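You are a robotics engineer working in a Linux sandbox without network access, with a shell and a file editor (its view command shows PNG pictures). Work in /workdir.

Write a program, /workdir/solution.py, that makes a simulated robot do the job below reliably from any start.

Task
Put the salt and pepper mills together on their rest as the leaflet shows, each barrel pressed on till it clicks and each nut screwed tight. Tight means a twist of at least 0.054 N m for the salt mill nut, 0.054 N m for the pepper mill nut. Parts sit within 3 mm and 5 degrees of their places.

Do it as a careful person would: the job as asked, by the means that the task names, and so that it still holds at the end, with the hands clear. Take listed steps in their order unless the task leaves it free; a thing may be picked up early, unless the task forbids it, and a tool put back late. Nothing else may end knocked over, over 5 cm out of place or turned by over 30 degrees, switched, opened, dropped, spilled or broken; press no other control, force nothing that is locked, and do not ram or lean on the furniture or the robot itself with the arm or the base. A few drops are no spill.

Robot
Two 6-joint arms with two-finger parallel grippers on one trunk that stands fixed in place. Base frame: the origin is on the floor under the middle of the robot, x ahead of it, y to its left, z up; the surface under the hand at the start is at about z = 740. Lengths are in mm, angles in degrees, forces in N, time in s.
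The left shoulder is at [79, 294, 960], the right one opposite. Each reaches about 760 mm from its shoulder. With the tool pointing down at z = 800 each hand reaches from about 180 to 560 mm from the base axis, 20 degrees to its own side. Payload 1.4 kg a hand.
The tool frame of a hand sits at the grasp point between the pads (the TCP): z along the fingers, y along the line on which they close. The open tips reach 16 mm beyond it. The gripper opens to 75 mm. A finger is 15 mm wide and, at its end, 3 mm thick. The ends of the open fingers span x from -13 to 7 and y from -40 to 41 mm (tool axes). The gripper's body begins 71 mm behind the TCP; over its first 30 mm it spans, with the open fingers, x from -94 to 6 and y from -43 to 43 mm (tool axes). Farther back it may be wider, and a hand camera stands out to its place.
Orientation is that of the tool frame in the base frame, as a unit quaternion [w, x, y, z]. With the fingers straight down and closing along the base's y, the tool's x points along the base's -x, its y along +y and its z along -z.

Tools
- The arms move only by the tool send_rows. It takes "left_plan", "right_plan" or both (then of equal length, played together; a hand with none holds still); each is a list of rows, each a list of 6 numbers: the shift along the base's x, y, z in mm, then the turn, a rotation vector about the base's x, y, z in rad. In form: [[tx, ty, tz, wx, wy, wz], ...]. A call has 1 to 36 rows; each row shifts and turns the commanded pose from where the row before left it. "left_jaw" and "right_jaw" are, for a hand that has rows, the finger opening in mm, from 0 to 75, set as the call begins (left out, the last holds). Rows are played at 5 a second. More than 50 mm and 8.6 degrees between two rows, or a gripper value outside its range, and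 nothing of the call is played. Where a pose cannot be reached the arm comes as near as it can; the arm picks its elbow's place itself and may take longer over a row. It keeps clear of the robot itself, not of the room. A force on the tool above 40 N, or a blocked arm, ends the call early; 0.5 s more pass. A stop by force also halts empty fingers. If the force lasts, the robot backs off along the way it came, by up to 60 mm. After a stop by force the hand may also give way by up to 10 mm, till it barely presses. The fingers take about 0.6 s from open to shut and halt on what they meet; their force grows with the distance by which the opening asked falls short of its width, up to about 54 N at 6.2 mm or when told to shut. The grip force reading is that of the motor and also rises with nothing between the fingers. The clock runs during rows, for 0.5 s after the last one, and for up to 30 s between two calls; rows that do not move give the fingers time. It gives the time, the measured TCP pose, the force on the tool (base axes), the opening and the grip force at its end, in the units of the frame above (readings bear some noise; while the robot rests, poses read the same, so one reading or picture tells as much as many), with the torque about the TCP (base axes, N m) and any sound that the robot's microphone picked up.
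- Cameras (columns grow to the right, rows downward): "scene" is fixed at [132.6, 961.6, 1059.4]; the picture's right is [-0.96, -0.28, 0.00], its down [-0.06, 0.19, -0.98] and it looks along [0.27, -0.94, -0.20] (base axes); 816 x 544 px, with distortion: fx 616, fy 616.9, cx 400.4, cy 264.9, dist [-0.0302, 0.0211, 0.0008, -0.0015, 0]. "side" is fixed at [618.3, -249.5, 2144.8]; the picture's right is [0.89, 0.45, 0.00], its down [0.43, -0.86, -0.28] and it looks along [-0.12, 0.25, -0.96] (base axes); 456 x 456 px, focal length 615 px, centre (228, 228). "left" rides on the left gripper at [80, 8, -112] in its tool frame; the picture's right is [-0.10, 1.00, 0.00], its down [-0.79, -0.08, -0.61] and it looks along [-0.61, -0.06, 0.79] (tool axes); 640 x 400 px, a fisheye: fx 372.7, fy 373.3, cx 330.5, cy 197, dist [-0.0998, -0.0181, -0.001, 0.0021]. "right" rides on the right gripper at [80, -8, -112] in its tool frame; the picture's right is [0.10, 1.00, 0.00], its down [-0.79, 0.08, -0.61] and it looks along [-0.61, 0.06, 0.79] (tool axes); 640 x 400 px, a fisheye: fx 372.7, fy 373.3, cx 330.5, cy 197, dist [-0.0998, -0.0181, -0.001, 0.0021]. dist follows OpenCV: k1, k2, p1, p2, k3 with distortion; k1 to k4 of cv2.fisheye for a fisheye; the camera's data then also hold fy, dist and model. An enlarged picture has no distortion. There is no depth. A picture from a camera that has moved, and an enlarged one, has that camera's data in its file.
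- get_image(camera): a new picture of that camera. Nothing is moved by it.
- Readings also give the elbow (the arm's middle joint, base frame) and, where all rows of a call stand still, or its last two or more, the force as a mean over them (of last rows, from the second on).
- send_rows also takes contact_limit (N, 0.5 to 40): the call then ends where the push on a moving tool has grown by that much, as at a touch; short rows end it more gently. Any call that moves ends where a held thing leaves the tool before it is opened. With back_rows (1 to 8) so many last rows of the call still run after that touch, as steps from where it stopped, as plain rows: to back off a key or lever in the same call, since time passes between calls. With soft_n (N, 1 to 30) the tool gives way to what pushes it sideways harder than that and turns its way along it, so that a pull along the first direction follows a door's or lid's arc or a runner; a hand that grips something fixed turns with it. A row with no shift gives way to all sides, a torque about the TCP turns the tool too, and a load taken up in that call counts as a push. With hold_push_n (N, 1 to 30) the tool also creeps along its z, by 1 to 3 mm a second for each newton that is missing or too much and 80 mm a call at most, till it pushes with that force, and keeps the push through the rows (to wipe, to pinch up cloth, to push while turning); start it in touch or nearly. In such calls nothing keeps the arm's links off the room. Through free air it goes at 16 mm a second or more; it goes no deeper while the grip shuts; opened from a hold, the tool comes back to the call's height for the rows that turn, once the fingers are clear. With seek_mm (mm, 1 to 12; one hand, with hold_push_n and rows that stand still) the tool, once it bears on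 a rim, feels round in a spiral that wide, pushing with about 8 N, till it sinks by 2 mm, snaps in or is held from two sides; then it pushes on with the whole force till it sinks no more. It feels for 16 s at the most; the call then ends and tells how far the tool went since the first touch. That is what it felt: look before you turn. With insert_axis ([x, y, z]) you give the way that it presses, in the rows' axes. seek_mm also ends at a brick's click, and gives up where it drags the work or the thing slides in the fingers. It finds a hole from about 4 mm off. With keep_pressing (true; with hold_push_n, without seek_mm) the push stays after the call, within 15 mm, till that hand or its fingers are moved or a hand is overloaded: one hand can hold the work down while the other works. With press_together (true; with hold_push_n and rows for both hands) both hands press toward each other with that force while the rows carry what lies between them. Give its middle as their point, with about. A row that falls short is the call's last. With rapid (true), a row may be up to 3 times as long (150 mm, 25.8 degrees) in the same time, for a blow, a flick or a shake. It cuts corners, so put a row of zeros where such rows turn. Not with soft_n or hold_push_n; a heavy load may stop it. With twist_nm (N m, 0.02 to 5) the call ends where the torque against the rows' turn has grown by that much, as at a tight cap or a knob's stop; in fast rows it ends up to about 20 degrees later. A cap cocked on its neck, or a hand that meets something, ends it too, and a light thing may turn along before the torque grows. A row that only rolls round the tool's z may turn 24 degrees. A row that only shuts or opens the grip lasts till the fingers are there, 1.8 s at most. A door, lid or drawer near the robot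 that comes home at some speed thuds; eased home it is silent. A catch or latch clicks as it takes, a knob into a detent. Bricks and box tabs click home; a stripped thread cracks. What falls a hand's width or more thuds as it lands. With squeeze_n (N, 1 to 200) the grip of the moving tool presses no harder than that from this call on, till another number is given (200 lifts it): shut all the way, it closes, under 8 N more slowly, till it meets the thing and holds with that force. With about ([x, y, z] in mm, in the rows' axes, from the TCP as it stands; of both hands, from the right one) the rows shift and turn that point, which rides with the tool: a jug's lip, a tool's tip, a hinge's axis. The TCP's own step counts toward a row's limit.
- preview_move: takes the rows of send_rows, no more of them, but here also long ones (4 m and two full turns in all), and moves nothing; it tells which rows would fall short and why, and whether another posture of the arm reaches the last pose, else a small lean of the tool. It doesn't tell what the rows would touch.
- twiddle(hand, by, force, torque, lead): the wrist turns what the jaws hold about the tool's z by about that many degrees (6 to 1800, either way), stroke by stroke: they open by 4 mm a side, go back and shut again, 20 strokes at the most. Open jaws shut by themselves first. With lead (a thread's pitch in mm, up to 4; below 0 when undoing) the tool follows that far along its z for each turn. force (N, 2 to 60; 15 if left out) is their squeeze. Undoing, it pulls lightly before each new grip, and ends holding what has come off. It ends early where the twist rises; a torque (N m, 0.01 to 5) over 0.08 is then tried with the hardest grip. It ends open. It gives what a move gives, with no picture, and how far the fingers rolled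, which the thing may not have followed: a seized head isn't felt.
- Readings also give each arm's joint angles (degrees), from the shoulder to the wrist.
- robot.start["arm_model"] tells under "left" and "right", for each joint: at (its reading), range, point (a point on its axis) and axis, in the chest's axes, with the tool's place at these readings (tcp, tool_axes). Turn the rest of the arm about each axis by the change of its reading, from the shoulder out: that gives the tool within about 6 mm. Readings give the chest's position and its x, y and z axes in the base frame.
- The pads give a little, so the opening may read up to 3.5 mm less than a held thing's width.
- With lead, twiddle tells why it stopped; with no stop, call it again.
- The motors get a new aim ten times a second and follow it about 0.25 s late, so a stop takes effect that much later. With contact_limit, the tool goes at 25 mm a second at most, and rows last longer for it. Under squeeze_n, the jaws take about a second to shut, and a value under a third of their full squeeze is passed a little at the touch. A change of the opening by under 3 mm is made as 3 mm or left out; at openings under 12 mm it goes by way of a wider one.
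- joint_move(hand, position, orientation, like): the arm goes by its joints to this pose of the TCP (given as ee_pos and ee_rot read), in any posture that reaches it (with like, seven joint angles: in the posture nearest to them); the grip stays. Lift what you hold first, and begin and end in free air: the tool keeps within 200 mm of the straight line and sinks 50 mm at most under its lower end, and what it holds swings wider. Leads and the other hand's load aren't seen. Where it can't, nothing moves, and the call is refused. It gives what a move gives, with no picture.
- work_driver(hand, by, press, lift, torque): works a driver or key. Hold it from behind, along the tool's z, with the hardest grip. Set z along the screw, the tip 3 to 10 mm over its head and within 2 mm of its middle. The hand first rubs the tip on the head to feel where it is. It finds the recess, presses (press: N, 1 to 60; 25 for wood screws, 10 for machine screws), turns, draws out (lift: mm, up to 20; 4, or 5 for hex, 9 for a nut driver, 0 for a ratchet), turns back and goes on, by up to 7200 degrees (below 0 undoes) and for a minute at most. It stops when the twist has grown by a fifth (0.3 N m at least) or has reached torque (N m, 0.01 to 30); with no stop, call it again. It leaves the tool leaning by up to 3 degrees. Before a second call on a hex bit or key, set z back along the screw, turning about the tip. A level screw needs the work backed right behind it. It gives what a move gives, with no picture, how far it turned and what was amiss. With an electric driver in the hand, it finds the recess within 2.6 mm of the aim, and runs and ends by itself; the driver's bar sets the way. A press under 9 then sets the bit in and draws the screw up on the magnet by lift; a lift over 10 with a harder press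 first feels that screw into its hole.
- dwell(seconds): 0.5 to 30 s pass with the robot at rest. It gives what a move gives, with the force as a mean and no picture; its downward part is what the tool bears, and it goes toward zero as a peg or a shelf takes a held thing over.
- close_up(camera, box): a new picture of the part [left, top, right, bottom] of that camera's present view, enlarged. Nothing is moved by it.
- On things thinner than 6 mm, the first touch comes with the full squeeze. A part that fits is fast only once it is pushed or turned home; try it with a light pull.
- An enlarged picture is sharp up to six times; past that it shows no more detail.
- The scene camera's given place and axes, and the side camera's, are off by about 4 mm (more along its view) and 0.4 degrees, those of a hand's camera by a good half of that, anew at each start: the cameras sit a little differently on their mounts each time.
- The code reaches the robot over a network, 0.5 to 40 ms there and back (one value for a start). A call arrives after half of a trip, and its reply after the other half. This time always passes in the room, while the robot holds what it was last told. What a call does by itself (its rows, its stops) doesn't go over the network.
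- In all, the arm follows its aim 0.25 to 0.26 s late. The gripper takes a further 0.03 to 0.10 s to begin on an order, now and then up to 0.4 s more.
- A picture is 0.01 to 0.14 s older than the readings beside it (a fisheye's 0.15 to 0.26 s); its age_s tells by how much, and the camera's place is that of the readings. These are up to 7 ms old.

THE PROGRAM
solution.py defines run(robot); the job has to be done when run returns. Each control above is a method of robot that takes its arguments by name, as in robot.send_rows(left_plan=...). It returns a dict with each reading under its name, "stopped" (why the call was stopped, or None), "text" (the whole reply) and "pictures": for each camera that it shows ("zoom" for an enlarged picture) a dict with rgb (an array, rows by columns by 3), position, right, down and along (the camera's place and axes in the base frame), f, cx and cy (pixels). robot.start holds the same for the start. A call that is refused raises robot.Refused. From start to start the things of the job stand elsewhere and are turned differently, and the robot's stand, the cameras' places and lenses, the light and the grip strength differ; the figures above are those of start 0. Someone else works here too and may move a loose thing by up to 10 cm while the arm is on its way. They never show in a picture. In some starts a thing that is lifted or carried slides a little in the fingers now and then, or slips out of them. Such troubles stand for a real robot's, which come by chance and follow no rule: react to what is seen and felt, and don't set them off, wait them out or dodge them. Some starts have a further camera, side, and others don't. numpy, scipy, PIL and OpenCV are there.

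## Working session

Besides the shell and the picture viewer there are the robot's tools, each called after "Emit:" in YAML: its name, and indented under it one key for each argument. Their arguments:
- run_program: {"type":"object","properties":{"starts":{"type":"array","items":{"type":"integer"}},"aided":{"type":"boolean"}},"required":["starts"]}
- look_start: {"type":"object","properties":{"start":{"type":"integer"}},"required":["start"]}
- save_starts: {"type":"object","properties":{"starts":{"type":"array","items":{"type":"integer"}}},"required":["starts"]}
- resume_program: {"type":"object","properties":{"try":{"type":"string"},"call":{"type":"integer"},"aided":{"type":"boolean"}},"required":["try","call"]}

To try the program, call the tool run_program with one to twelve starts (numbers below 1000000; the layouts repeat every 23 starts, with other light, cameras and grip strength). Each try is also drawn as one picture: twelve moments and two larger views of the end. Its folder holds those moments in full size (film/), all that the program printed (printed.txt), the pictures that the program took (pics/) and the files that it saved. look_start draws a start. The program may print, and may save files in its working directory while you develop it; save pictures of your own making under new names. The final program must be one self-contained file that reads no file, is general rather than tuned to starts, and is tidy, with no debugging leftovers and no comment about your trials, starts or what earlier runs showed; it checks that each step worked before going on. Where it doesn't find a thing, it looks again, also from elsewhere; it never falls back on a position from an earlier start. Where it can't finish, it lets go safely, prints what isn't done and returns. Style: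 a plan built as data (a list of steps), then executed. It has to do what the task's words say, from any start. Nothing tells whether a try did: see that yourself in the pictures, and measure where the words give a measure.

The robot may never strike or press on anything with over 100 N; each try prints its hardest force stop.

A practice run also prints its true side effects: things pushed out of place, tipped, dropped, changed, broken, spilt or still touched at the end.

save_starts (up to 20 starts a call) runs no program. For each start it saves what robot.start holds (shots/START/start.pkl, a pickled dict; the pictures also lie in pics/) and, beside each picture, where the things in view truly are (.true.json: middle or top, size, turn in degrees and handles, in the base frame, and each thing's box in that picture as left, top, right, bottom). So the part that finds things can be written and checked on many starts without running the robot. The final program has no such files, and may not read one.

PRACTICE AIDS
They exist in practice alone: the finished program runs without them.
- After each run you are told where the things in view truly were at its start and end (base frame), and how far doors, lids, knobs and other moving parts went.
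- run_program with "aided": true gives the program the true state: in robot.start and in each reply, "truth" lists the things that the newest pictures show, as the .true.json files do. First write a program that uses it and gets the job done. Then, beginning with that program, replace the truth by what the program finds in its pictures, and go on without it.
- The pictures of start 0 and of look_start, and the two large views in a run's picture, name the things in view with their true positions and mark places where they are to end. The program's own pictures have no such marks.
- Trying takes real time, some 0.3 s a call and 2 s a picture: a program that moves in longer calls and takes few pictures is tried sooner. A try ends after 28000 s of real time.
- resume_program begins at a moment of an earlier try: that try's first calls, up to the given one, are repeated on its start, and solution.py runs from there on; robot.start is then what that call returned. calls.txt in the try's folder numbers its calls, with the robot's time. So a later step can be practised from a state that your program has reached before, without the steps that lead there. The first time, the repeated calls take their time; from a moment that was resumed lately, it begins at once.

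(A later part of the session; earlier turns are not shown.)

```bash
cd /workdir && wc -l m/*.py && cat m/h_job.py
```

```text
   210 m/a_geometry.py
   289 m/b_shapes.py
   234 m/c_vision.py
   182 m/d_belief.py
   195 m/e_arm.py
   323 m/f_scene.py
   383 m/g_planner.py
   775 m/h_job.py
  2591 total
from g_planner import *


# ---------------------------------------------------------------- the work

SURVEY = [(x, y, pitch) for y, order in ((120, 1), (370, -1))
          for x, pitch in ((280, -10), (390, 2), (470, 15), (500, 28))[::order]]
MIDDLE, LOOK_ABOVE = (450, 0), 22
LAG, TOUCH = 3.5, 3.0
ON_FLATS = 6.6
FIRST_STROKE, NUT_JAW, OVER_NUT = 90 * DEG, 42, 22
TIGHT, SURE_TWIST = 54, 130
ATTEMPTS = 14


def first_stroke(centre):
    """The motions of the hand in the stroke that starts a nut on its thread."""
    return swung(centre, -FIRST_STROKE * np.array([1, 2, 3]) / 3)


class Mill:
    def __init__(self, name, x):
        self.name, self.recess = name, shift(x, 9.5, 13)
        self.parts, self.presses = {}, 0
        self.clicked = self.latched = self.snug = self.tight = False


class Job:
    def __init__(self, robot):
        belief, self.troubles = Belief(), (Trouble, robot.Refused, np.linalg.LinAlgError)
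        self.arms = [Arm(robot, belief, side) for side in ('right', 'left')]
        self.arms[0].other, self.arms[1].other = self.arms[::-1]
        self.scene = Scene(belief, self.arms)
        self.planner = Planner(self.scene, self.arms)
        self.mills = {'salt': Mill('salt', -50), 'pepper': Mill('pepper', 50)}
        self.calibrated = self.looked_over = False

    @property
    def rest(self):
        return next(thing for thing in self.scene.things + self.scene.lost if thing.kind == 'rest')

    # -- getting about

    def travel(self, arm, T, jaw=None):
        """Goes to the pose once the other arm is out of the way."""
        if not arm.other.parked and not arm.other.held:
            try:
                self.park(arm.other)
            except NoPath:
                self.park(arm)
                self.park(arm.other)
        self.go(arm, T, jaw)

    def go(self, arm, T, jaw=None):
        """Goes to the pose. The fingers are set as it leaves or, if they have no room there, as it arrives."""
        jaw = None if jaw == arm.jaw else jaw
        late = jaw is not None and min(self.planner.room(arm, arm.hand.pose, opening) for opening in (jaw, arm.opening)) < 10
        corners, paces = self.planner.route(arm, T, arm.opening if late or jaw is None else jaw)
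        arm.drop_trim()
        arm.move(corners, paces, 0 if late else 2, jaw=None if late else jaw)
        if late:
            arm.hold(3, jaw=jaw)
        arm.rebase(0.5)

    def park(self, arm):
        self.go(arm, parking(arm.side))
        arm.parked = True

    # -- finding the things

    def sees(self, arm, thing):
        """Looks at a thing, and farther round if it is not just where it is believed to be."""
        if self.scene.look([arm], thing) != [GONE]:
            return True
        around = np.concatenate([thing.corners + 25 * step for step in np.r_[np.eye(3), -np.eye(3)]])
        return self.scene.look([arm], thing, frame=around, doubt=3) == [THERE]

    def see(self, arm, thing):
        """Looks at a thing that has to be there. If it is gone, it or what it stands in is lost."""
        if self.sees(arm, thing):
            return
        if thing is not arm.held:
            carried_off = isinstance(thing.parent, Thing) and thing.parent.kind == 'holder' and not self.sees(arm, thing.parent)
            self.lose(thing.parent if carried_off else thing)
        raise Trouble(f'the {thing.kind} is not where it should be')

    def lose(self, thing):
        self.unseat(thing)
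        self.scene.lose(thing)

    def survey(self, order):
        """Takes the hands over the table in this order of their poses, and gives the arm at each."""
        views = []
        for arm, (x, y, pitch) in itertools.product(self.arms, SURVEY):
            back, lean = grid([0, 15, 30], [0, 4, 8, 12]).T
            poses = shift(x - back, -y * SIDES[arm.side], 970) @ tool_turn(0, (pitch + lean) * DEG)
            views.append((arm, poses[arm.reaches(poses).argmax()]))
        for arm, T in sorted(views, key=lambda view: order(*view)):
            self.travel(arm, T)
            yield arm

    def visit(self, point, distance, aside=0.0):
        """Takes the hand that sees the point best to its view, this far aside of straight on, and gives that arm."""
        options = []
        for arm in self.arms:
            bearing = np.arctan2(*(point - shoulder(arm.side))[1::-1])
            cost, T = self.planner.vantage(arm, point, distance, bearing + aside, 15 * DEG)
            options.append((cost + arm.parked, arm, T))
        cost, arm, T = min(options, key=lambda option: option[0])
        if not np.isfinite(cost):
            raise NoPath('no hand gets a view of the place')
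        self.travel(arm, T, 75)
        return arm

    def tour(self, place):
        """Visits views of the table that begin with the place and then spread from it, and gives the arm at each."""
        place = np.r_[place[:2], TABLE]
        spots = sorted(grid([300, 480, 660], np.arange(-440, 441, 220), [TABLE]), key=lambda spot: np.linalg.norm(spot - place))
        for point, aside in [(place, 0), (place, 50), *((spot, aside) for aside in (0, -45) for spot in spots)]:
            with suppress(NoPath):
                yield self.visit(point, 350, aside * DEG * np.sign(point[1] + 1))

    def seek(self, thing):
        """Finds a lost thing again: in the mill over which it was lost, or else on the table."""
        last = thing.centre
        for mill in self.mills.values():
            if thing.kind in PARTS and thing.kind not in mill.parts and self.on_mill(mill, last):
                self.scene.add(thing.kind, None, thing.pose, thing.doubt, thing.doubt)
                self.seat(mill, thing)
                with suppress(NoPath):
                    if self.sees(self.visit(thing.centre, 200), thing) and max(thing.supports, default=0) > 0.5:
                        return
                self.lose(thing)
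        restings = [(thing.kind, resting) for resting in thing.shape.restings]
        for count, arm in enumerate(self.tour(last)):
            self.scene.scan(arm, restings, 0.42 if count > 16 else 0.45 if thing.kind == 'nut' else 0.55)
            if thing not in self.scene.lost:
                thing.doubt = thing.doubt + thing.shape.round * spread(3, 3, 3, 4, 4, 0)
                return
        raise Hopeless(f'the {thing.kind} cannot be found again')

    def has_rest(self):
        return bool(self.scene.of_kind('rest'))

    def find_rest(self):
        for arm in self.arms:
            self.go(arm, shift(300, -300 * SIDES[arm.side], 980) @ tool_turn(0, 0), 75)
            self.scene.see_fingers(arm)
        for arm in itertools.chain(self.survey(lambda _, T: (abs(T[1, 3]), abs(T[0, 3] - 380) // 60)), self.tour(MIDDLE)):
            self.scene.scan(arm, [('rest', np.eye(4))], 0.6)
            if self.has_rest():
                return
        raise Hopeless('the rest is not found')

    def calibrate(self):
        """Each hand looks at the rest from three sides, which shows how its arm truly stands."""
        for arm in sorted(self.arms, key=lambda arm: arm.parked):
            bearing = np.arctan2(*(self.rest.centre - shoulder(arm.side))[1::-1])
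            for yaw, pitch in ((-35, 20), (0, 0), (35, 20)):
                self.travel(arm, self.planner.vantage(arm, self.rest.centre, 330, bearing + yaw * DEG, pitch * DEG)[1])
                self.see(arm, self.rest)
            self.scene.see_fingers(arm)
        self.calibrated = True

    def missing(self):
        """The kinds of which too few are known beyond doubt."""
        return [kind for kind, count in COUNTS.items()
                if sum(max(thing.supports, default=0) > (kind != 'shaft') * 0.55 for thing in self.scene.of_kind(kind)) < count]

    def find_parts(self):
        for arm in self.survey(lambda arm, _: arm.parked):
            self.scene.scan(arm, USUAL_RESTINGS)
        for arm in self.tour(MIDDLE) if self.missing() else []:
            self.scene.scan(arm, [(kind, resting) for kind in self.missing() for resting in SHAPES[kind].restings])
            if not self.missing():
                break
        note('things', self)
        for kind, count in COUNTS.items():
            found = sorted(self.scene.of_kind(kind), key=lambda thing: -np.mean(thing.supports or [0]))
            if len(found) < count:
                raise Hopeless(f'a {kind} is not found')
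            self.scene.decoys += found[count:]
        self.scene.things = [thing for thing in self.scene.things if thing not in self.scene.decoys]
        self.planner.take_stock()
        self.scene.sorting = False

    def choose_part(self, mill, kind):
        """The part of this kind that belongs to the mill: the paler one is the salt mill's."""
        pair = sorted(self.scene.of_kind(kind), key=lambda thing: thing.tone)
        free = [thing for thing in pair if all(thing is not other.parts.get(kind) for other in self.mills.values())]
        return mill.parts.get(kind) or free[-1 if mill.name == 'salt' else 0]

    # -- taking and setting down

    def come_down_on(self, arm, part, grasp):
        """Puts the open fingers round the part; False if that has to be planned anew."""
        planned = part.keyed_pose @ grasp
        width = max(PARTS[part.kind].width, 52 * (part.kind == 'barrel'))
        self.travel(arm, shift(z=HOVER) @ planned, self.planner.roomiest(arm, planned, width, [part]))
        self.see(arm, part)
        turn = heading(inverse(part.pose) @ planned @ inverse(grasp))
        if part.kind in ('ring', 'shaft'):
            turn += wrap(part.key - turn, part.shape.key_period)
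        grasp = spin(2, turn) @ grasp
        change = step_between(planned, part.pose @ grasp)
        if np.linalg.norm(change[:3]) > 6 or np.linalg.norm(change[3:]) > 10 * DEG:
            return False
        arm.glide(shift(z=14) @ part.pose @ grasp)
        arm.rebase()
        self.see(arm, part)
        arm.glide(shift(z=3) @ part.pose @ grasp, 6)
        arm.rebase()
        arm.play([arm.joints(part.pose @ grasp)])
        arm.settle(part.pose @ grasp)
        return True

    def grip(self, arm, part):
        """Takes the part; False if the fingers have met the corners of a standing shaft, and have to come anew."""
        arm.shut(32)
        note('grip', arm, part)
        if not arm.has(part):
            self.lose(part)
            raise Trouble(f'the {part.kind} is not between the fingers')
        if part.kind == 'shaft' and arm.opening < ON_FLATS:
            part.feel_key(arm.hand.pose[:3, 1])
        elif part.kind == 'shaft' and tilt(part.pose) < 25 * DEG and not part.key_felt:
            part.feel_key((spin(2, np.pi / 4) @ arm.hand.pose)[:3, 1])
            self.let_go(arm)
            return False
        self.unseat(part)
        part.hang_on(arm.hand)
        at_pads = inverse(part.local) @ shift(*GRIP_POINT)
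        part.loosen(turned(at_pads, spread(0.5, 3, 0.3, 2, 0.7, 0.7)))
        for along in (-8, 8):
            part.confine(arm.hand, (at_pads[2, 3] + along) * UP, 1, 0, 0.15)
        part.doubt = turned(at_pads, spread(2.5, 0.3, 2.5, 1, 5, 1)) + spread(0, 0, 14 * (part.kind == 'shaft'), 0, 0, 0)
        arm.held = part
        return True

    def lift(self, arm):
        """Raises the held part straight up, till it is clear of what it stood in or on."""
        part = arm.held
        own, others = skins([part]), skins(thing for thing in self.scene.things if thing is not part)
        under = others[cdist(others[:, :2], np.r_[own, [part.centre]][:, :2]).min(1) < 10]
        clear = max(under[:, 2].max(initial=0) + 14, TABLE + 28)
        for _ in range(5):
            rise = clear - skins([part])[:, 2].min()
            if rise < 2:
                return
            T = shift(z=rise + 3) @ arm.hand.pose
            if arm.reaches(T):
                arm.glide(T, 8)
            else:
                arm.move(self.planner.way_up(arm, arm.hand.pose, T[2, 3], 0), 8)
            arm.rebase()
        raise Trouble(f'the {part.kind} does not come up')

    def let_go(self, arm):
        arm.relax()
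        arm.open(self.planner.roomiest(arm, arm.hand.pose, arm.opening))
        arm.held = None

    @staticmethod
    def back_off(arm, height):
        """Raises the open hand by the height, or by as much of it as it reaches."""
        poses = shift(z=height * np.array([1, 0.7, 0.4])) @ arm.hand.pose
        for T in poses[arm.reaches(poses)][:1]:
            arm.glide(T, 10)

    def lower(self, arm, pose_at, entry, bottom):
        """Lowers the held part, steering it until it is at the entry; True if it meets something above the bottom.

        pose_at(height) is the part's way. It is counted in heights above the place where the part belongs.
        Where the part stays behind, the hand pushes rather than asks for more, since a soft arm would stray sideways.
        """
        part, pauses, push = arm.held, 0, 0.0
        height = asked = self.height(part, pose_at)
        while height > bottom:
            off = np.linalg.norm((part.pose[:3, 3] - pose_at(height)[:3, 3])[:2])
            far = entry - height > 16 and asked - max(bottom, 0) > 20 and not push
            if push:
                asked = height - LAG
            elif height > entry + 0.5 and off > np.interp(height - entry, (4, 10, 12), (1.1, 2.5, 99)) and pauses < 6:
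                pauses += 1
            else:
                asked = max(bottom, 0) + 10 if far else min(asked, height + 1) - (2.5 if height < entry + 9 else 5)
            if far:
                arm.glide(pose_at(asked) @ inverse(part.local), contact_limit=9)
            else:
                arm.play([arm.joints(pose_at(asked) @ inverse(part.local), push, part.local[:3, 3])])
            before, height = height, self.height(part, pose_at)
            note('lower', arm, asked, pose_at(asked) @ inverse(part.local), push)
            if push >= TOUCH and before - height < 1:
                return True
            if height - asked > LAG - bool(push) and before - height < 1:
                push += 1
            else:
                if (height > entry + 0.5 or far) and not push:
                    arm.rebase(0.6, arm.joints(pose_at(height) @ inverse(part.local)))
                push = 0.0
        return False

    @staticmethod
    def height(part, pose_at):
        return part.pose[2, 3] - pose_at(0)[2, 3]

    def wiggle(self, arm, pose_at, twist):
        """Rubs the held part round on what it has met, turning it to and fro; True if it sinks."""
        part = arm.held
        start = self.height(part, pose_at)
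        for size in (0.4, 0.7, 1):
            turns = np.linspace(0, 4 * np.pi, 17)[1:]
            path = [shift(*(5.5 * size * np.array([np.cos(a), np.sin(a)]))) @ pose_at(start - 2) @ spin(2, size * twist * np.sin(a / 2))
                    for a in turns]
            arm.play([arm.joints(T @ inverse(part.local), 1.5, part.local[:3, 3]) for T in [*path, pose_at(start - 2)]])
< truncated lines 325-478 >
...    self.swing(arm, centre, arm.hand.pose, FIRST_STROKE, 3)
        self.let_go(arm)
        self.back_off(arm, 22)

    def seat(self, mill, part, height=0.0):
        """From now on the part is taken to be in the mill, at this height above its seat."""
        seat = PARTS[part.kind].seat
        base = next((mill.parts[kind] for kind in ('head', 'foot') if kind in mill.parts and PARTS[kind].seat < seat), self.rest)
        local = (mill.recess if base is self.rest else shift(z=-PARTS[base.kind].seat)) @ shift(z=seat + height)
        local = local @ spin(2, heading(inverse(base.pose @ local) @ part.pose))
        play = 0.6 if base is self.rest else 0.3
        lean = 0.7 if part.kind in ('shaft', 'collar', 'head') else 4 if part.kind == 'barrel' and not mill.clicked else 2
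        sway = (part.kind in ('collar', 'head')) * turned(inverse(local), spread(0, 0, 0, 0.5, 0.5, 0))
        part.reset(base, local, spread(play, play, 0.5 + bool(height), 0.4, 0.4, 0) + sway)
        part.doubt = spread(play + 0.3, play + 0.3, 2 if part.kind == 'shaft' else 4, lean, lean, 0) + 2 * sway
        mill.parts[part.kind] = part

    def unseat(self, part):
        for mill in self.mills.values():
            if mill.parts.get(part.kind) is part:
                del mill.parts[part.kind]

    def above_seat_held(self, mill, part):
        return part.pose[2, 3] - self.seat_pose(mill, part.kind)[2, 3]

    def above_seat(self, mill, kind):
        """How far the part was last seen above its seat; infinite if it is not on the mill's axis."""
        if kind not in mill.parts:
            return np.inf
        T = inverse(self.seat_pose(mill, kind)) @ mill.parts[kind].pose
        return T[2, 3] if np.hypot(*T[:2, 3]) < 4.5 and tilt(T) < (12 if kind == 'barrel' else 4.5) * DEG else np.inf

    def is_fitted(self, mill, kind):
        """Whether the part was seen in its place, or the next one has gone on over it."""
        mill, kinds = self.mills[mill], list(PARTS)
        covered = kind in mill.parts and any(later in mill.parts for later in kinds[kinds.index(kind) + 1:])
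        return covered or self.above_seat(mill, kind) < PARTS[kind].sits

    def fit_part(self, mill, kind):
        """Does one leg of a part's way: to the mill, or to a stop where it is taken anew."""
        mill = self.mills[mill]
        part, goal = self.choose_part(mill, kind), self.goal(mill, kind)
        self.empty_hands(but=part)
        arm = next((arm for arm in self.arms if arm.held), None)
        if arm is None:
            origin = goal._replace(pose=part.keyed_pose) if kind in mill.parts else origin_of(part)
            arm, grasp = self.planner.plan(part, origin, goal)
            if arm is None:
                return self.clear_way(part, origin, goal)
            if not self.come_down_on(arm, part, grasp) or self.is_fitted(mill.name, kind) or not self.grip(arm, part):
                return
        self.lift(arm)
        if not self.sees(arm, part):
            return self.put_aside(arm)
        place, T = self.planner.choose_place(arm, goal)
        if place is goal:
            self.insert(arm, mill, heading(T))
        else:
            self.set_down(arm, T)

    def clear_way(self, part, origin, goal):
        """Puts aside a loose part that keeps the hands from this one."""
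        built = [thing for mill in self.mills.values() for thing in mill.parts.values()]
        loose = [thing for thing in self.scene.things if thing.kind in PARTS and thing not in [part, *built]]
        for thing in self.planner.blockers(part, origin, goal, loose):
            arm, grasp = self.planner.plan(thing, origin_of(thing))
            if arm:
                if self.come_down_on(arm, thing, grasp) and self.grip(arm, thing):
                    self.put_aside(arm)
                return
        raise Trouble(f'no way is found to bring the {part.kind} to its place')

    def press_barrel(self, mill):
        """Grips the barrel by its top, sets it upright and pushes it down till it clicks.

        One that clicks in askew is pressed once more; one that will not click is set onto its catches anew.
        """
        mill = self.mills[mill]
        barrel, had_clicked = mill.parts['barrel'], mill.clicked
        self.empty_hands()

        def upright():
            height = 9 if mill.presses % 3 == 2 and not had_clicked else self.above_seat(mill, 'barrel')
            return self.on_axis(mill, barrel, 'foot', heading(barrel.pose), height)

        arm, grasp = self.planner.presser(barrel, upright(), self.standing(mill))
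        if not self.come_down_on(arm, barrel, grasp) or not self.is_fitted(mill.name, 'barrel'):
            return
        arm.shut(200)
        if not arm.has(barrel):
            raise Trouble('the top of the barrel is not between the fingers')
        arm.clicked = False
        try:
            self.press(arm, upright() @ inverse(barrel.pose) @ arm.hand.pose)
        finally:
            mill.presses, mill.clicked, mill.latched = mill.presses + 1, had_clicked or arm.clicked, had_clicked
            self.seat(mill, barrel, 0 if mill.clicked else np.clip(self.above_seat(mill, 'barrel'), 0, 8))
        self.let_go(arm)
        self.back_off(arm, HOVER)
        self.see(arm, barrel)
        mill.clicked = self.above_seat(mill, 'barrel') < (3.5 if mill.clicked else 1.5)
        mill.latched = mill.clicked and (had_clicked or tilt(barrel.pose) < 1.1 * DEG)
        note('seated', self, mill, barrel)

    @staticmethod
    def press(arm, T):
        """Pushes down from the pose, harder and harder till just after a click, and steers against straying sideways."""
        arm.glide(T, 3)
        steer = np.zeros(3)
        for push in range(2, 31, 2):
            clicked = arm.clicked
            arm.play([arm.joints(shift(*steer) @ T, push, np.zeros(3))])
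            miss, lag = arm.miss(T), np.linalg.norm((arm.sent - arm.hand.pose)[:3, 3])
            note('press', push, miss, tw(step_between(T, arm.hand.pose))[3:], arm.wrench, 'lag', lag.round(), steer[:2])
            astray = np.hypot(*miss[:2])
            if clicked or astray > 7.5 or miss[2] < -16 or lag > 112:
                return
            steer[:2] -= unit(miss[:2]) * max(astray - 1.5, 0)

    @staticmethod
    def swing(arm, centre, T, angle, push):
        """Swings the hand from the pose T clockwise round the upright line through the centre, pushing down."""
        with suppress(Slip):
            arm.move([arm.joints(P, push) for P in swung(centre, np.linspace(0, -angle, 16)) @ T], 44, 1)

    def stroke(self, arm, nut, on_nut, angle, squeeze):
        """Comes down on the nut, turns it and goes back to over it; gives the twist at the end of the turn in N mm."""
        centre = nut.pose[:3, 3]
        T = shift(*centre) @ on_nut
        arm.glide(T, 8)
        arm.settle(T)
        arm.shut(squeeze)
        if not arm.has(nut):
            raise Trouble('the nut is not between the fingers')
        self.swing(arm, centre, T, angle, 1.5)
        loaded, done = arm.wrench[5], heading(arm.hand.pose @ inverse(T))
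        arm.open(NUT_JAW)
        twist = loaded - max(arm.wrench[5], 0)
        note('turned', f'sq {squeeze} by {-done / DEG:.0f} Mz {loaded:.0f} {arm.wrench[5]:.0f}', arm.miss(swung(centre, done) @ T), truth(centre, 4)[-260:] if STATE.get('truth') else '')
        arm.move([arm.joints(P) for P in shift(z=OVER_NUT) @ swung(centre, np.linspace(done, 0, 8)) @ T], 44)
        arm.rebase(0.5)
        return twist

    def run_down_nut(self, mill):
        """Screws the nut down onto the head while the other hand watches the gap close."""
        mill = self.mills[mill]
        head, nut = mill.parts['head'], mill.parts['nut']
        self.clear_hands()
        watcher, view, arm, T, angle = self.planner.two_hands(self.planner.side_views, nut, nut, self.standing(mill), 150 * DEG)
        on_nut = shift(*-nut.pose[:3, 3]) @ T
        self.go(watcher, view, 75)
        self.see(watcher, head)
        self.go(arm, shift(z=OVER_NUT) @ T, NUT_JAW)
        self.see(arm, nut)
        least, in_vain = np.inf, 0.0
        while True:
            mill.parts['foot'].loosen(spread(0.4, 0.4, 0, 0, 0, 0))
            nut.loosen(spread(0.1, 0.1, 0.7, 0.1, 0.1, 0))
            if self.scene.look([watcher, arm], head, nut, doubt=0)[1] == GONE:
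                self.see(arm, nut)
            gap = (inverse(head.pose) @ nut.pose)[2, 3] - head.shape.height
            note('gap', round(gap, 2))
            if gap < least - 0.3:
                least, in_vain = gap, 0.0
            if gap < 0.3 or in_vain > 400 * DEG:
                break
            self.stroke(arm, nut, on_nut, angle, 10)
            in_vain += angle
        if gap > 1.5:
            raise Trouble('the nut does not go down')
        mill.snug = True

    def reach_round(self, arm, head, T):
        """Puts the open fingers round the head from the side."""
        on_head = shift(*-head.pose[:3, 3]) @ T
        self.travel(arm, T @ shift(z=-BACK_OFF), 75)
        for back in (22, 0):
            self.see(arm, head)
            T = shift(*head.pose[:3, 3]) @ on_head @ shift(z=-back)
            arm.glide(T, 6)
            arm.rebase()
        arm.settle(T, tolerance=0.8)

    def tighten_nut(self, mill):
        """One hand holds the head. The other turns the nut till it slips in the fingers, twice, at well over the twist asked for."""
        mill = self.mills[mill]
        head, nut = mill.parts['head'], mill.parts['nut']
        self.clear_hands()
        holder, hold, arm, T, angle = self.planner.two_hands(self.planner.side_grips, head, nut, self.standing(mill), 60 * DEG)
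        on_nut = shift(*-nut.pose[:3, 3]) @ T
        self.reach_round(holder, head, hold)
        holder.shut(32)
        if not holder.has(head):
            raise Trouble('the head is not between the fingers')
        mill.parts['foot'].loosen(spread(0.4, 0.4, 0.1, 0.5, 0.5, 0))
        self.go(arm, shift(z=OVER_NUT) @ shift(*nut.pose[:3, 3]) @ on_nut, NUT_JAW)
        self.see(arm, nut)
        squeeze, twists = 24, []
        while not mill.tight and len(twists) < 20:
            twists.append(self.stroke(arm, nut, on_nut, angle, squeeze))
            mill.tight = len(twists) > 1 and min(twists[-2:]) > SURE_TWIST
            if twists[-1] <= SURE_TWIST:
                squeeze = min(squeeze + (9 if twists[-1] > TIGHT else 2), 54)
            self.scene.look([arm], nut, doubt=0)
        self.park(arm)
        holder.open(75)
        holder.glide(holder.hand.pose @ shift(z=-BACK_OFF))
        mill.parts['foot'].loosen(spread(0.4, 0.4, 0.1, 0.5, 0.5, 0))
        self.see(holder, head)
        note('seated', self, mill, nut)

    def look_over(self):
        """A last look, which shows that both mills still stand as they were built."""
        for mill in self.mills.values():
            arm = self.visit(mill.parts['head'].centre, 260)
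            for kind in ('head', 'nut'):
                self.see(arm, mill.parts[kind])
        self.looked_over = True

    # -- troubles

    def unload(self):
        """Takes the push off the hands and sees what they still hold. A loose part is lifted clear, anything else is let go."""
        for arm in self.arms:
            if not arm.parked:
                arm.relax(2)
                if arm.held and not arm.has(arm.held):
                    self.lose(arm.held)
                    arm.held = None
                if arm.held:
                    self.lift(arm)
                elif not arm.jaw:
                    self.let_go(arm)

    def recover(self, afresh):
        """Unloads the hands and finds again what was lost. afresh asks that what is held be put aside, so that it is taken anew."""
        self.unload()
        if afresh or self.scene.lost:
            self.empty_hands()
        while self.scene.lost:
            self.seek(self.scene.lost[0])

    def clear_hands(self):
        self.empty_hands()
        lower = min(self.arms, key=lambda arm: arm.hand.pose[2, 3] + 1000 * arm.parked)
        if not lower.parked:
            self.travel(lower, parking(lower.side))
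            lower.parked = True

    def withdraw(self):
        self.unload()
        self.clear_hands()

    def undone(self, plan):
        return [step for step in plan if not step.check(self, *step.arguments)]

    def work(self, plan):
        """Works at the first step that is not done, till all are; if one cannot be done, gives the reason."""
        tries, troubles, troubled, reason = Counter(), Counter(), False, None
        while self.undone(plan):
            step = self.undone(plan)[0]
            note('step', self, step, tries[step])
            if not tries[step]:
                reason, self.planner.shunned = 'it did not come out right', []
            tries[step] += 1
            if tries[step] > ATTEMPTS:
                return reason
            try:
                if troubled:
                    self.recover(afresh=troubles[step] % 3 == 2 and 'shaft' not in step.arguments)
                    troubled = False
                    step = self.undone(plan)[0]
                step.action(self, *step.arguments)
            except Hopeless as end:
                return str(end)
            except self.troubles as trouble:
                note('TROUBLE', trouble)
                self.planner.shun_latest()
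                reason, troubled = str(trouble), True
                troubles[step] += 1


Step = namedtuple('Step', 'words action check arguments')
FINISHES = {'barrel': [('press home', Job.press_barrel, lambda job, mill: job.mills[mill].latched)],
            'nut': [('screw down', Job.run_down_nut, lambda job, mill: job.mills[mill].snug),
                    ('tighten', Job.tighten_nut, lambda job, mill: job.mills[mill].tight)]}
PLAN = [Step('find the rest', Job.find_rest, Job.has_rest, ()),
        Step('calibrate the arms', Job.calibrate, lambda job: job.calibrated, ()),
        Step('find the parts', Job.find_parts, lambda job: not job.scene.sorting, ())]
for kind, mill in itertools.product(PARTS, ('salt', 'pepper')):
    PLAN.append(Step(f"fit the {mill} mill's {kind}", Job.fit_part, Job.is_fitted, (mill, kind)))
    for verb, action, check in FINISHES.get(kind, []):
        PLAN.append(Step(f"{verb} the {mill} mill's {kind}", action, check, (mill,)))
PLAN.append(Step('look the mills over', Job.look_over, lambda job: job.looked_over, ()))
PLAN.append(Step('take the hands away', Job.withdraw, lambda job: all(arm.parked and not arm.held for arm in job.arms), ()))


def run(robot):
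    job = Job(robot)
    reason = job.work(PLAN)
    if not reason:
        print('Both mills are put together.')
        return
    undone = job.undone(PLAN[:-1])
    job.scene.lost.clear()
    job.work(PLAN[-1:])
    print(f'Stopped because {reason}. Not done:', '; '.join(step.words for step in undone + job.undone(PLAN[-1:])))
```

```bash
cd /workdir && sed -n 322,482p m/h_job.py
```

```text
        part = arm.held
        self.travel(arm, shift(z=HOVER) @ T @ inverse(part.local))
        self.sees(arm, part)
        arm.glide(shift(z=12) @ T @ inverse(part.local))
        arm.rebase()
        self.lower(arm, lambda height: shift(z=height) @ T, 5, -1)
        self.let_go(arm)
        T = self.scene.laid(part.kind, part.pose)
        part.reset(None, T, lying(part.shape, T, 2, 2))
        part.doubt = lying(part.shape, T, 8, 6)
        if tilt(T) > 0.1:
            part.forget_key()
        self.back_off(arm, HOVER)
        self.see(arm, part)

    def put_aside(self, arm):
        """Sets the held part down at the free place that is easiest to reach; if need be, just as it is held."""
        part = arm.held
        self.lift(arm)
        as_held = shift(*-part.centre[:2], -skins([part])[:, 2].min()) @ part.keyed_pose
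        for poses in (None, [as_held]):
            options = [self.planner.best_turn(arm, stop) for stop in self.planner.free_places(part, poses)]
            cost, *choice = min(options, key=lambda option: option[0], default=[np.inf])
            if np.isfinite(cost):
                return self.set_down(arm, choice[1])
        raise Trouble(f'no place is found to set the {part.kind} down')

    def empty_hands(self, but=None):
        for arm in self.arms:
            if arm.held not in (None, but):
                self.put_aside(arm)

    # -- building the mills

    def seat_pose(self, mill, kind):
        """Where the part belongs, turned as its key asks."""
        guide = {'ring': 'foot', 'head': 'shaft'}.get(kind)
        T = self.rest.pose @ mill.recess @ shift(z=PARTS[kind].seat)
        return shift(*T[:3, 3]) @ spin(2, heading(mill.parts[guide].keyed_pose) if guide else 0.0)

    def on_mill(self, mill, point):
        return np.linalg.norm((point - self.seat_pose(mill, 'foot')[:3, 3])[:2]) < 40

    def standing(self, mill):
        return [self.rest, *mill.parts.values()]

    @staticmethod
    def approach(kind):
        """The height above its seat at which the part is brought over the mill."""
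        return LOOK_ABOVE + {'foot': RECESS, 'shaft': SHAPES['foot'].height}.get(kind, SHAFT_TIP) - PARTS[kind].seat

    def goal(self, mill, kind):
        handling, T = PARTS[kind], self.seat_pose(mill, kind)
        onward = np.zeros(len(TURNS))
        motions = shift(z=np.array([0.5, 1]) * (self.approach(kind) + 10 - handling.slides))
        if kind in ('ring', 'head'):
            onward[np.abs(wrap(BEARINGS[0], SHAPES[kind].key_period)) > 0.01] = np.inf
        if kind == 'foot':
            out = min((T[:3, 3] - shoulder(side) for side in SIDES), key=np.linalg.norm)
            onward = (wrap(BEARINGS[0] - np.arctan2(out[1], out[0]), np.pi) / (40 * DEG)) ** 2
        if kind == 'nut':
            motions = [motions[-1], *first_stroke(T[:3, 3])]
        return Place(shift(z=handling.slides) @ T, motions, self.standing(mill), onward)

    def on_axis(self, mill, part, guide, turn, height):
        """The upright pose of the part at a height above its seat, on the axis of the guide."""
        seat = self.seat_pose(mill, part.kind)
        axis = self.rest.pose @ mill.recess if guide == 'rest' else mill.parts[guide].pose
        place = axis[:3, 3] + axis[:3, 2] * (seat[2, 3] + height - axis[2, 3]) / axis[2, 2]
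        if part.kind in ('ring', 'head'):
            turn += wrap(heading(seat) - part.key - turn, part.shape.key_period)
        return shift(*place) @ spin(2, turn)

    def watchers(self, arm, drop):
        """Brings the idle hand, if it can, to where it sees the held part from the side and leaves it room to go down and turn."""
        idle, point = arm.other, arm.held.pose[:3, 3] - 10 * UP
        bearing = np.arctan2(*(point - shoulder(idle.side))[1::-1])
        way = shift(z=-drop * np.array([0, 0.5, 1])) @ arm.hand.pose
        with arm.stationed([*way, *(first_stroke(point) @ way[-1] if arm.held.kind == 'nut' else [])]):
            cost, T = self.planner.vantage(idle, point, 300, bearing, 40 * DEG, across=point - arm.camera.pose[:3, 3])
        note('watch', idle, cost, T, point, arm)
        if cost > 40:
            return []
        try:
            self.go(idle, T, 75)
        except NoPath:
            return []
        idle.hand.drift(1, 8)
        return [idle]

    def line_up(self, arm, watchers, mill, guide, turn, height):
        """Brings the held part over the guide, by pictures that show both."""
        part, below = arm.held, self.rest if guide == 'rest' else mill.parts[guide]
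        for _ in range(3):
            around = carry(part.pose, box_corners((-28, -28, -42), (28, 28, min(55, part.shape.height))))
            for thing, seen in zip((part, below), self.scene.look([arm, *watchers], part, below, frame=around)):
                if seen == GONE:
                    self.see(arm, thing)
            T = self.on_axis(mill, part, guide, turn, height) @ inverse(part.local)
            note('line_up', arm, T, part)
            miss = step_between(T @ part.local, part.pose)
            if np.linalg.norm(miss[:2]) < 2.5 and np.linalg.norm(miss[3:]) < 3 * DEG:
                return
            arm.glide(T, 4)
            arm.rebase(0.6)

    def insert(self, arm, mill, turn):
        part = arm.held
        entries, slides = PARTS[part.kind].entries, PARTS[part.kind].slides
        top = self.approach(part.kind)
        self.travel(arm, self.on_axis(mill, part, entries[0][1], turn, top + 6) @ inverse(part.local))
        if part.kind == 'foot':
            self.see(arm, self.rest)
        if part.kind in ('ring', 'barrel'):
            self.line_up(arm, [], mill, 'shaft', turn, top)
            arm.glide(self.on_axis(mill, part, 'foot', turn, entries[0][0] + 16) @ inverse(part.local), contact_limit=9)
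            arm.rebase(0.6)
        watchers = self.watchers(arm, self.above_seat_held(mill, part))
        arm.clicked = False
        for (entry, guide), (next_entry, next_guide) in itertools.pairwise([*entries, (None, None)]):
            height = max(self.above_seat_held(mill, part), entry + 9)
            self.line_up(arm, watchers, mill, guide, turn, min(top, height))

            def pose_at(height):
                return self.on_axis(mill, part, guide, turn, height)

            bottom = next_entry + 11 if next_guide else slides - 2.5 if part.kind == 'sleeve' else -1
            while self.lower(arm, pose_at, entry, bottom) and self.height(part, pose_at) > slides:
                on_loose_shaft = guide == 'shaft' and 'collar' not in mill.parts and self.height(part, pose_at) > entry - 5
                if on_loose_shaft or not self.wiggle(arm, pose_at, {'ring': 8 * DEG, 'head': 20 * DEG}.get(part.kind, 0)):
                    raise Trouble(f'the {part.kind} is held up {self.height(part, pose_at):.0f} mm above its seat')
        note('met', arm, self.height(part, pose_at))
        self.leave(arm, mill, self.height(part, pose_at))
        if self.scene.look([*watchers, arm], part) != [THERE]:
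            self.see(arm, part)
        note('seated', self, mill, part)

    def leave(self, arm, mill, height):
        """Leaves the held part in the mill, where it has come to this height above its seat. A nut is first started on its thread."""
        part, centre = arm.held, arm.held.pose[:3, 3]
        if part.kind == 'nut' and (height < 1.5 or np.hypot(*carry(inverse(mill.parts['head'].pose), centre[None])[0, :2]) > 4):
            raise Trouble('the nut has missed the shaft')
        mill.clicked |= part.kind == 'barrel' and arm.clicked
        self.seat(mill, part, max(height, 0) * (part.kind in ('barrel', 'nut')))
        arm.held = None
        if part.kind == 'nut':
            with suppress(Trouble):
                self.swing(arm, centre, arm.hand.pose, FIRST_STROKE, 3)
        self.let_go(arm)
        self.back_off(arm, 22)

    def seat(self, mill, part, height=0.0):
        """From now on the part is taken to be in the mill, at this height above its seat."""
        seat = PARTS[part.kind].seat
        base = next((mill.parts[kind] for kind in ('head', 'foot') if kind in mill.parts and PARTS[kind].seat < seat), self.rest)
        local = (mill.recess if base is self.rest else shift(z=-PARTS[base.kind].seat)) @ shift(z=seat + height)
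        local = local @ spin(2, heading(inverse(base.pose @ local) @ part.pose))
        play = 0.6 if base is self.rest else 0.3
        lean = 0.7 if part.kind in ('shaft', 'collar', 'head') else 4 if part.kind == 'barrel' and not mill.clicked else 2
        sway = (part.kind in ('collar', 'head')) * turned(inverse(local), spread(0, 0, 0, 0.5, 0.5, 0))
        part.reset(base, local, spread(play, play, 0.5 + bool(height), 0.4, 0.4, 0) + sway)
```

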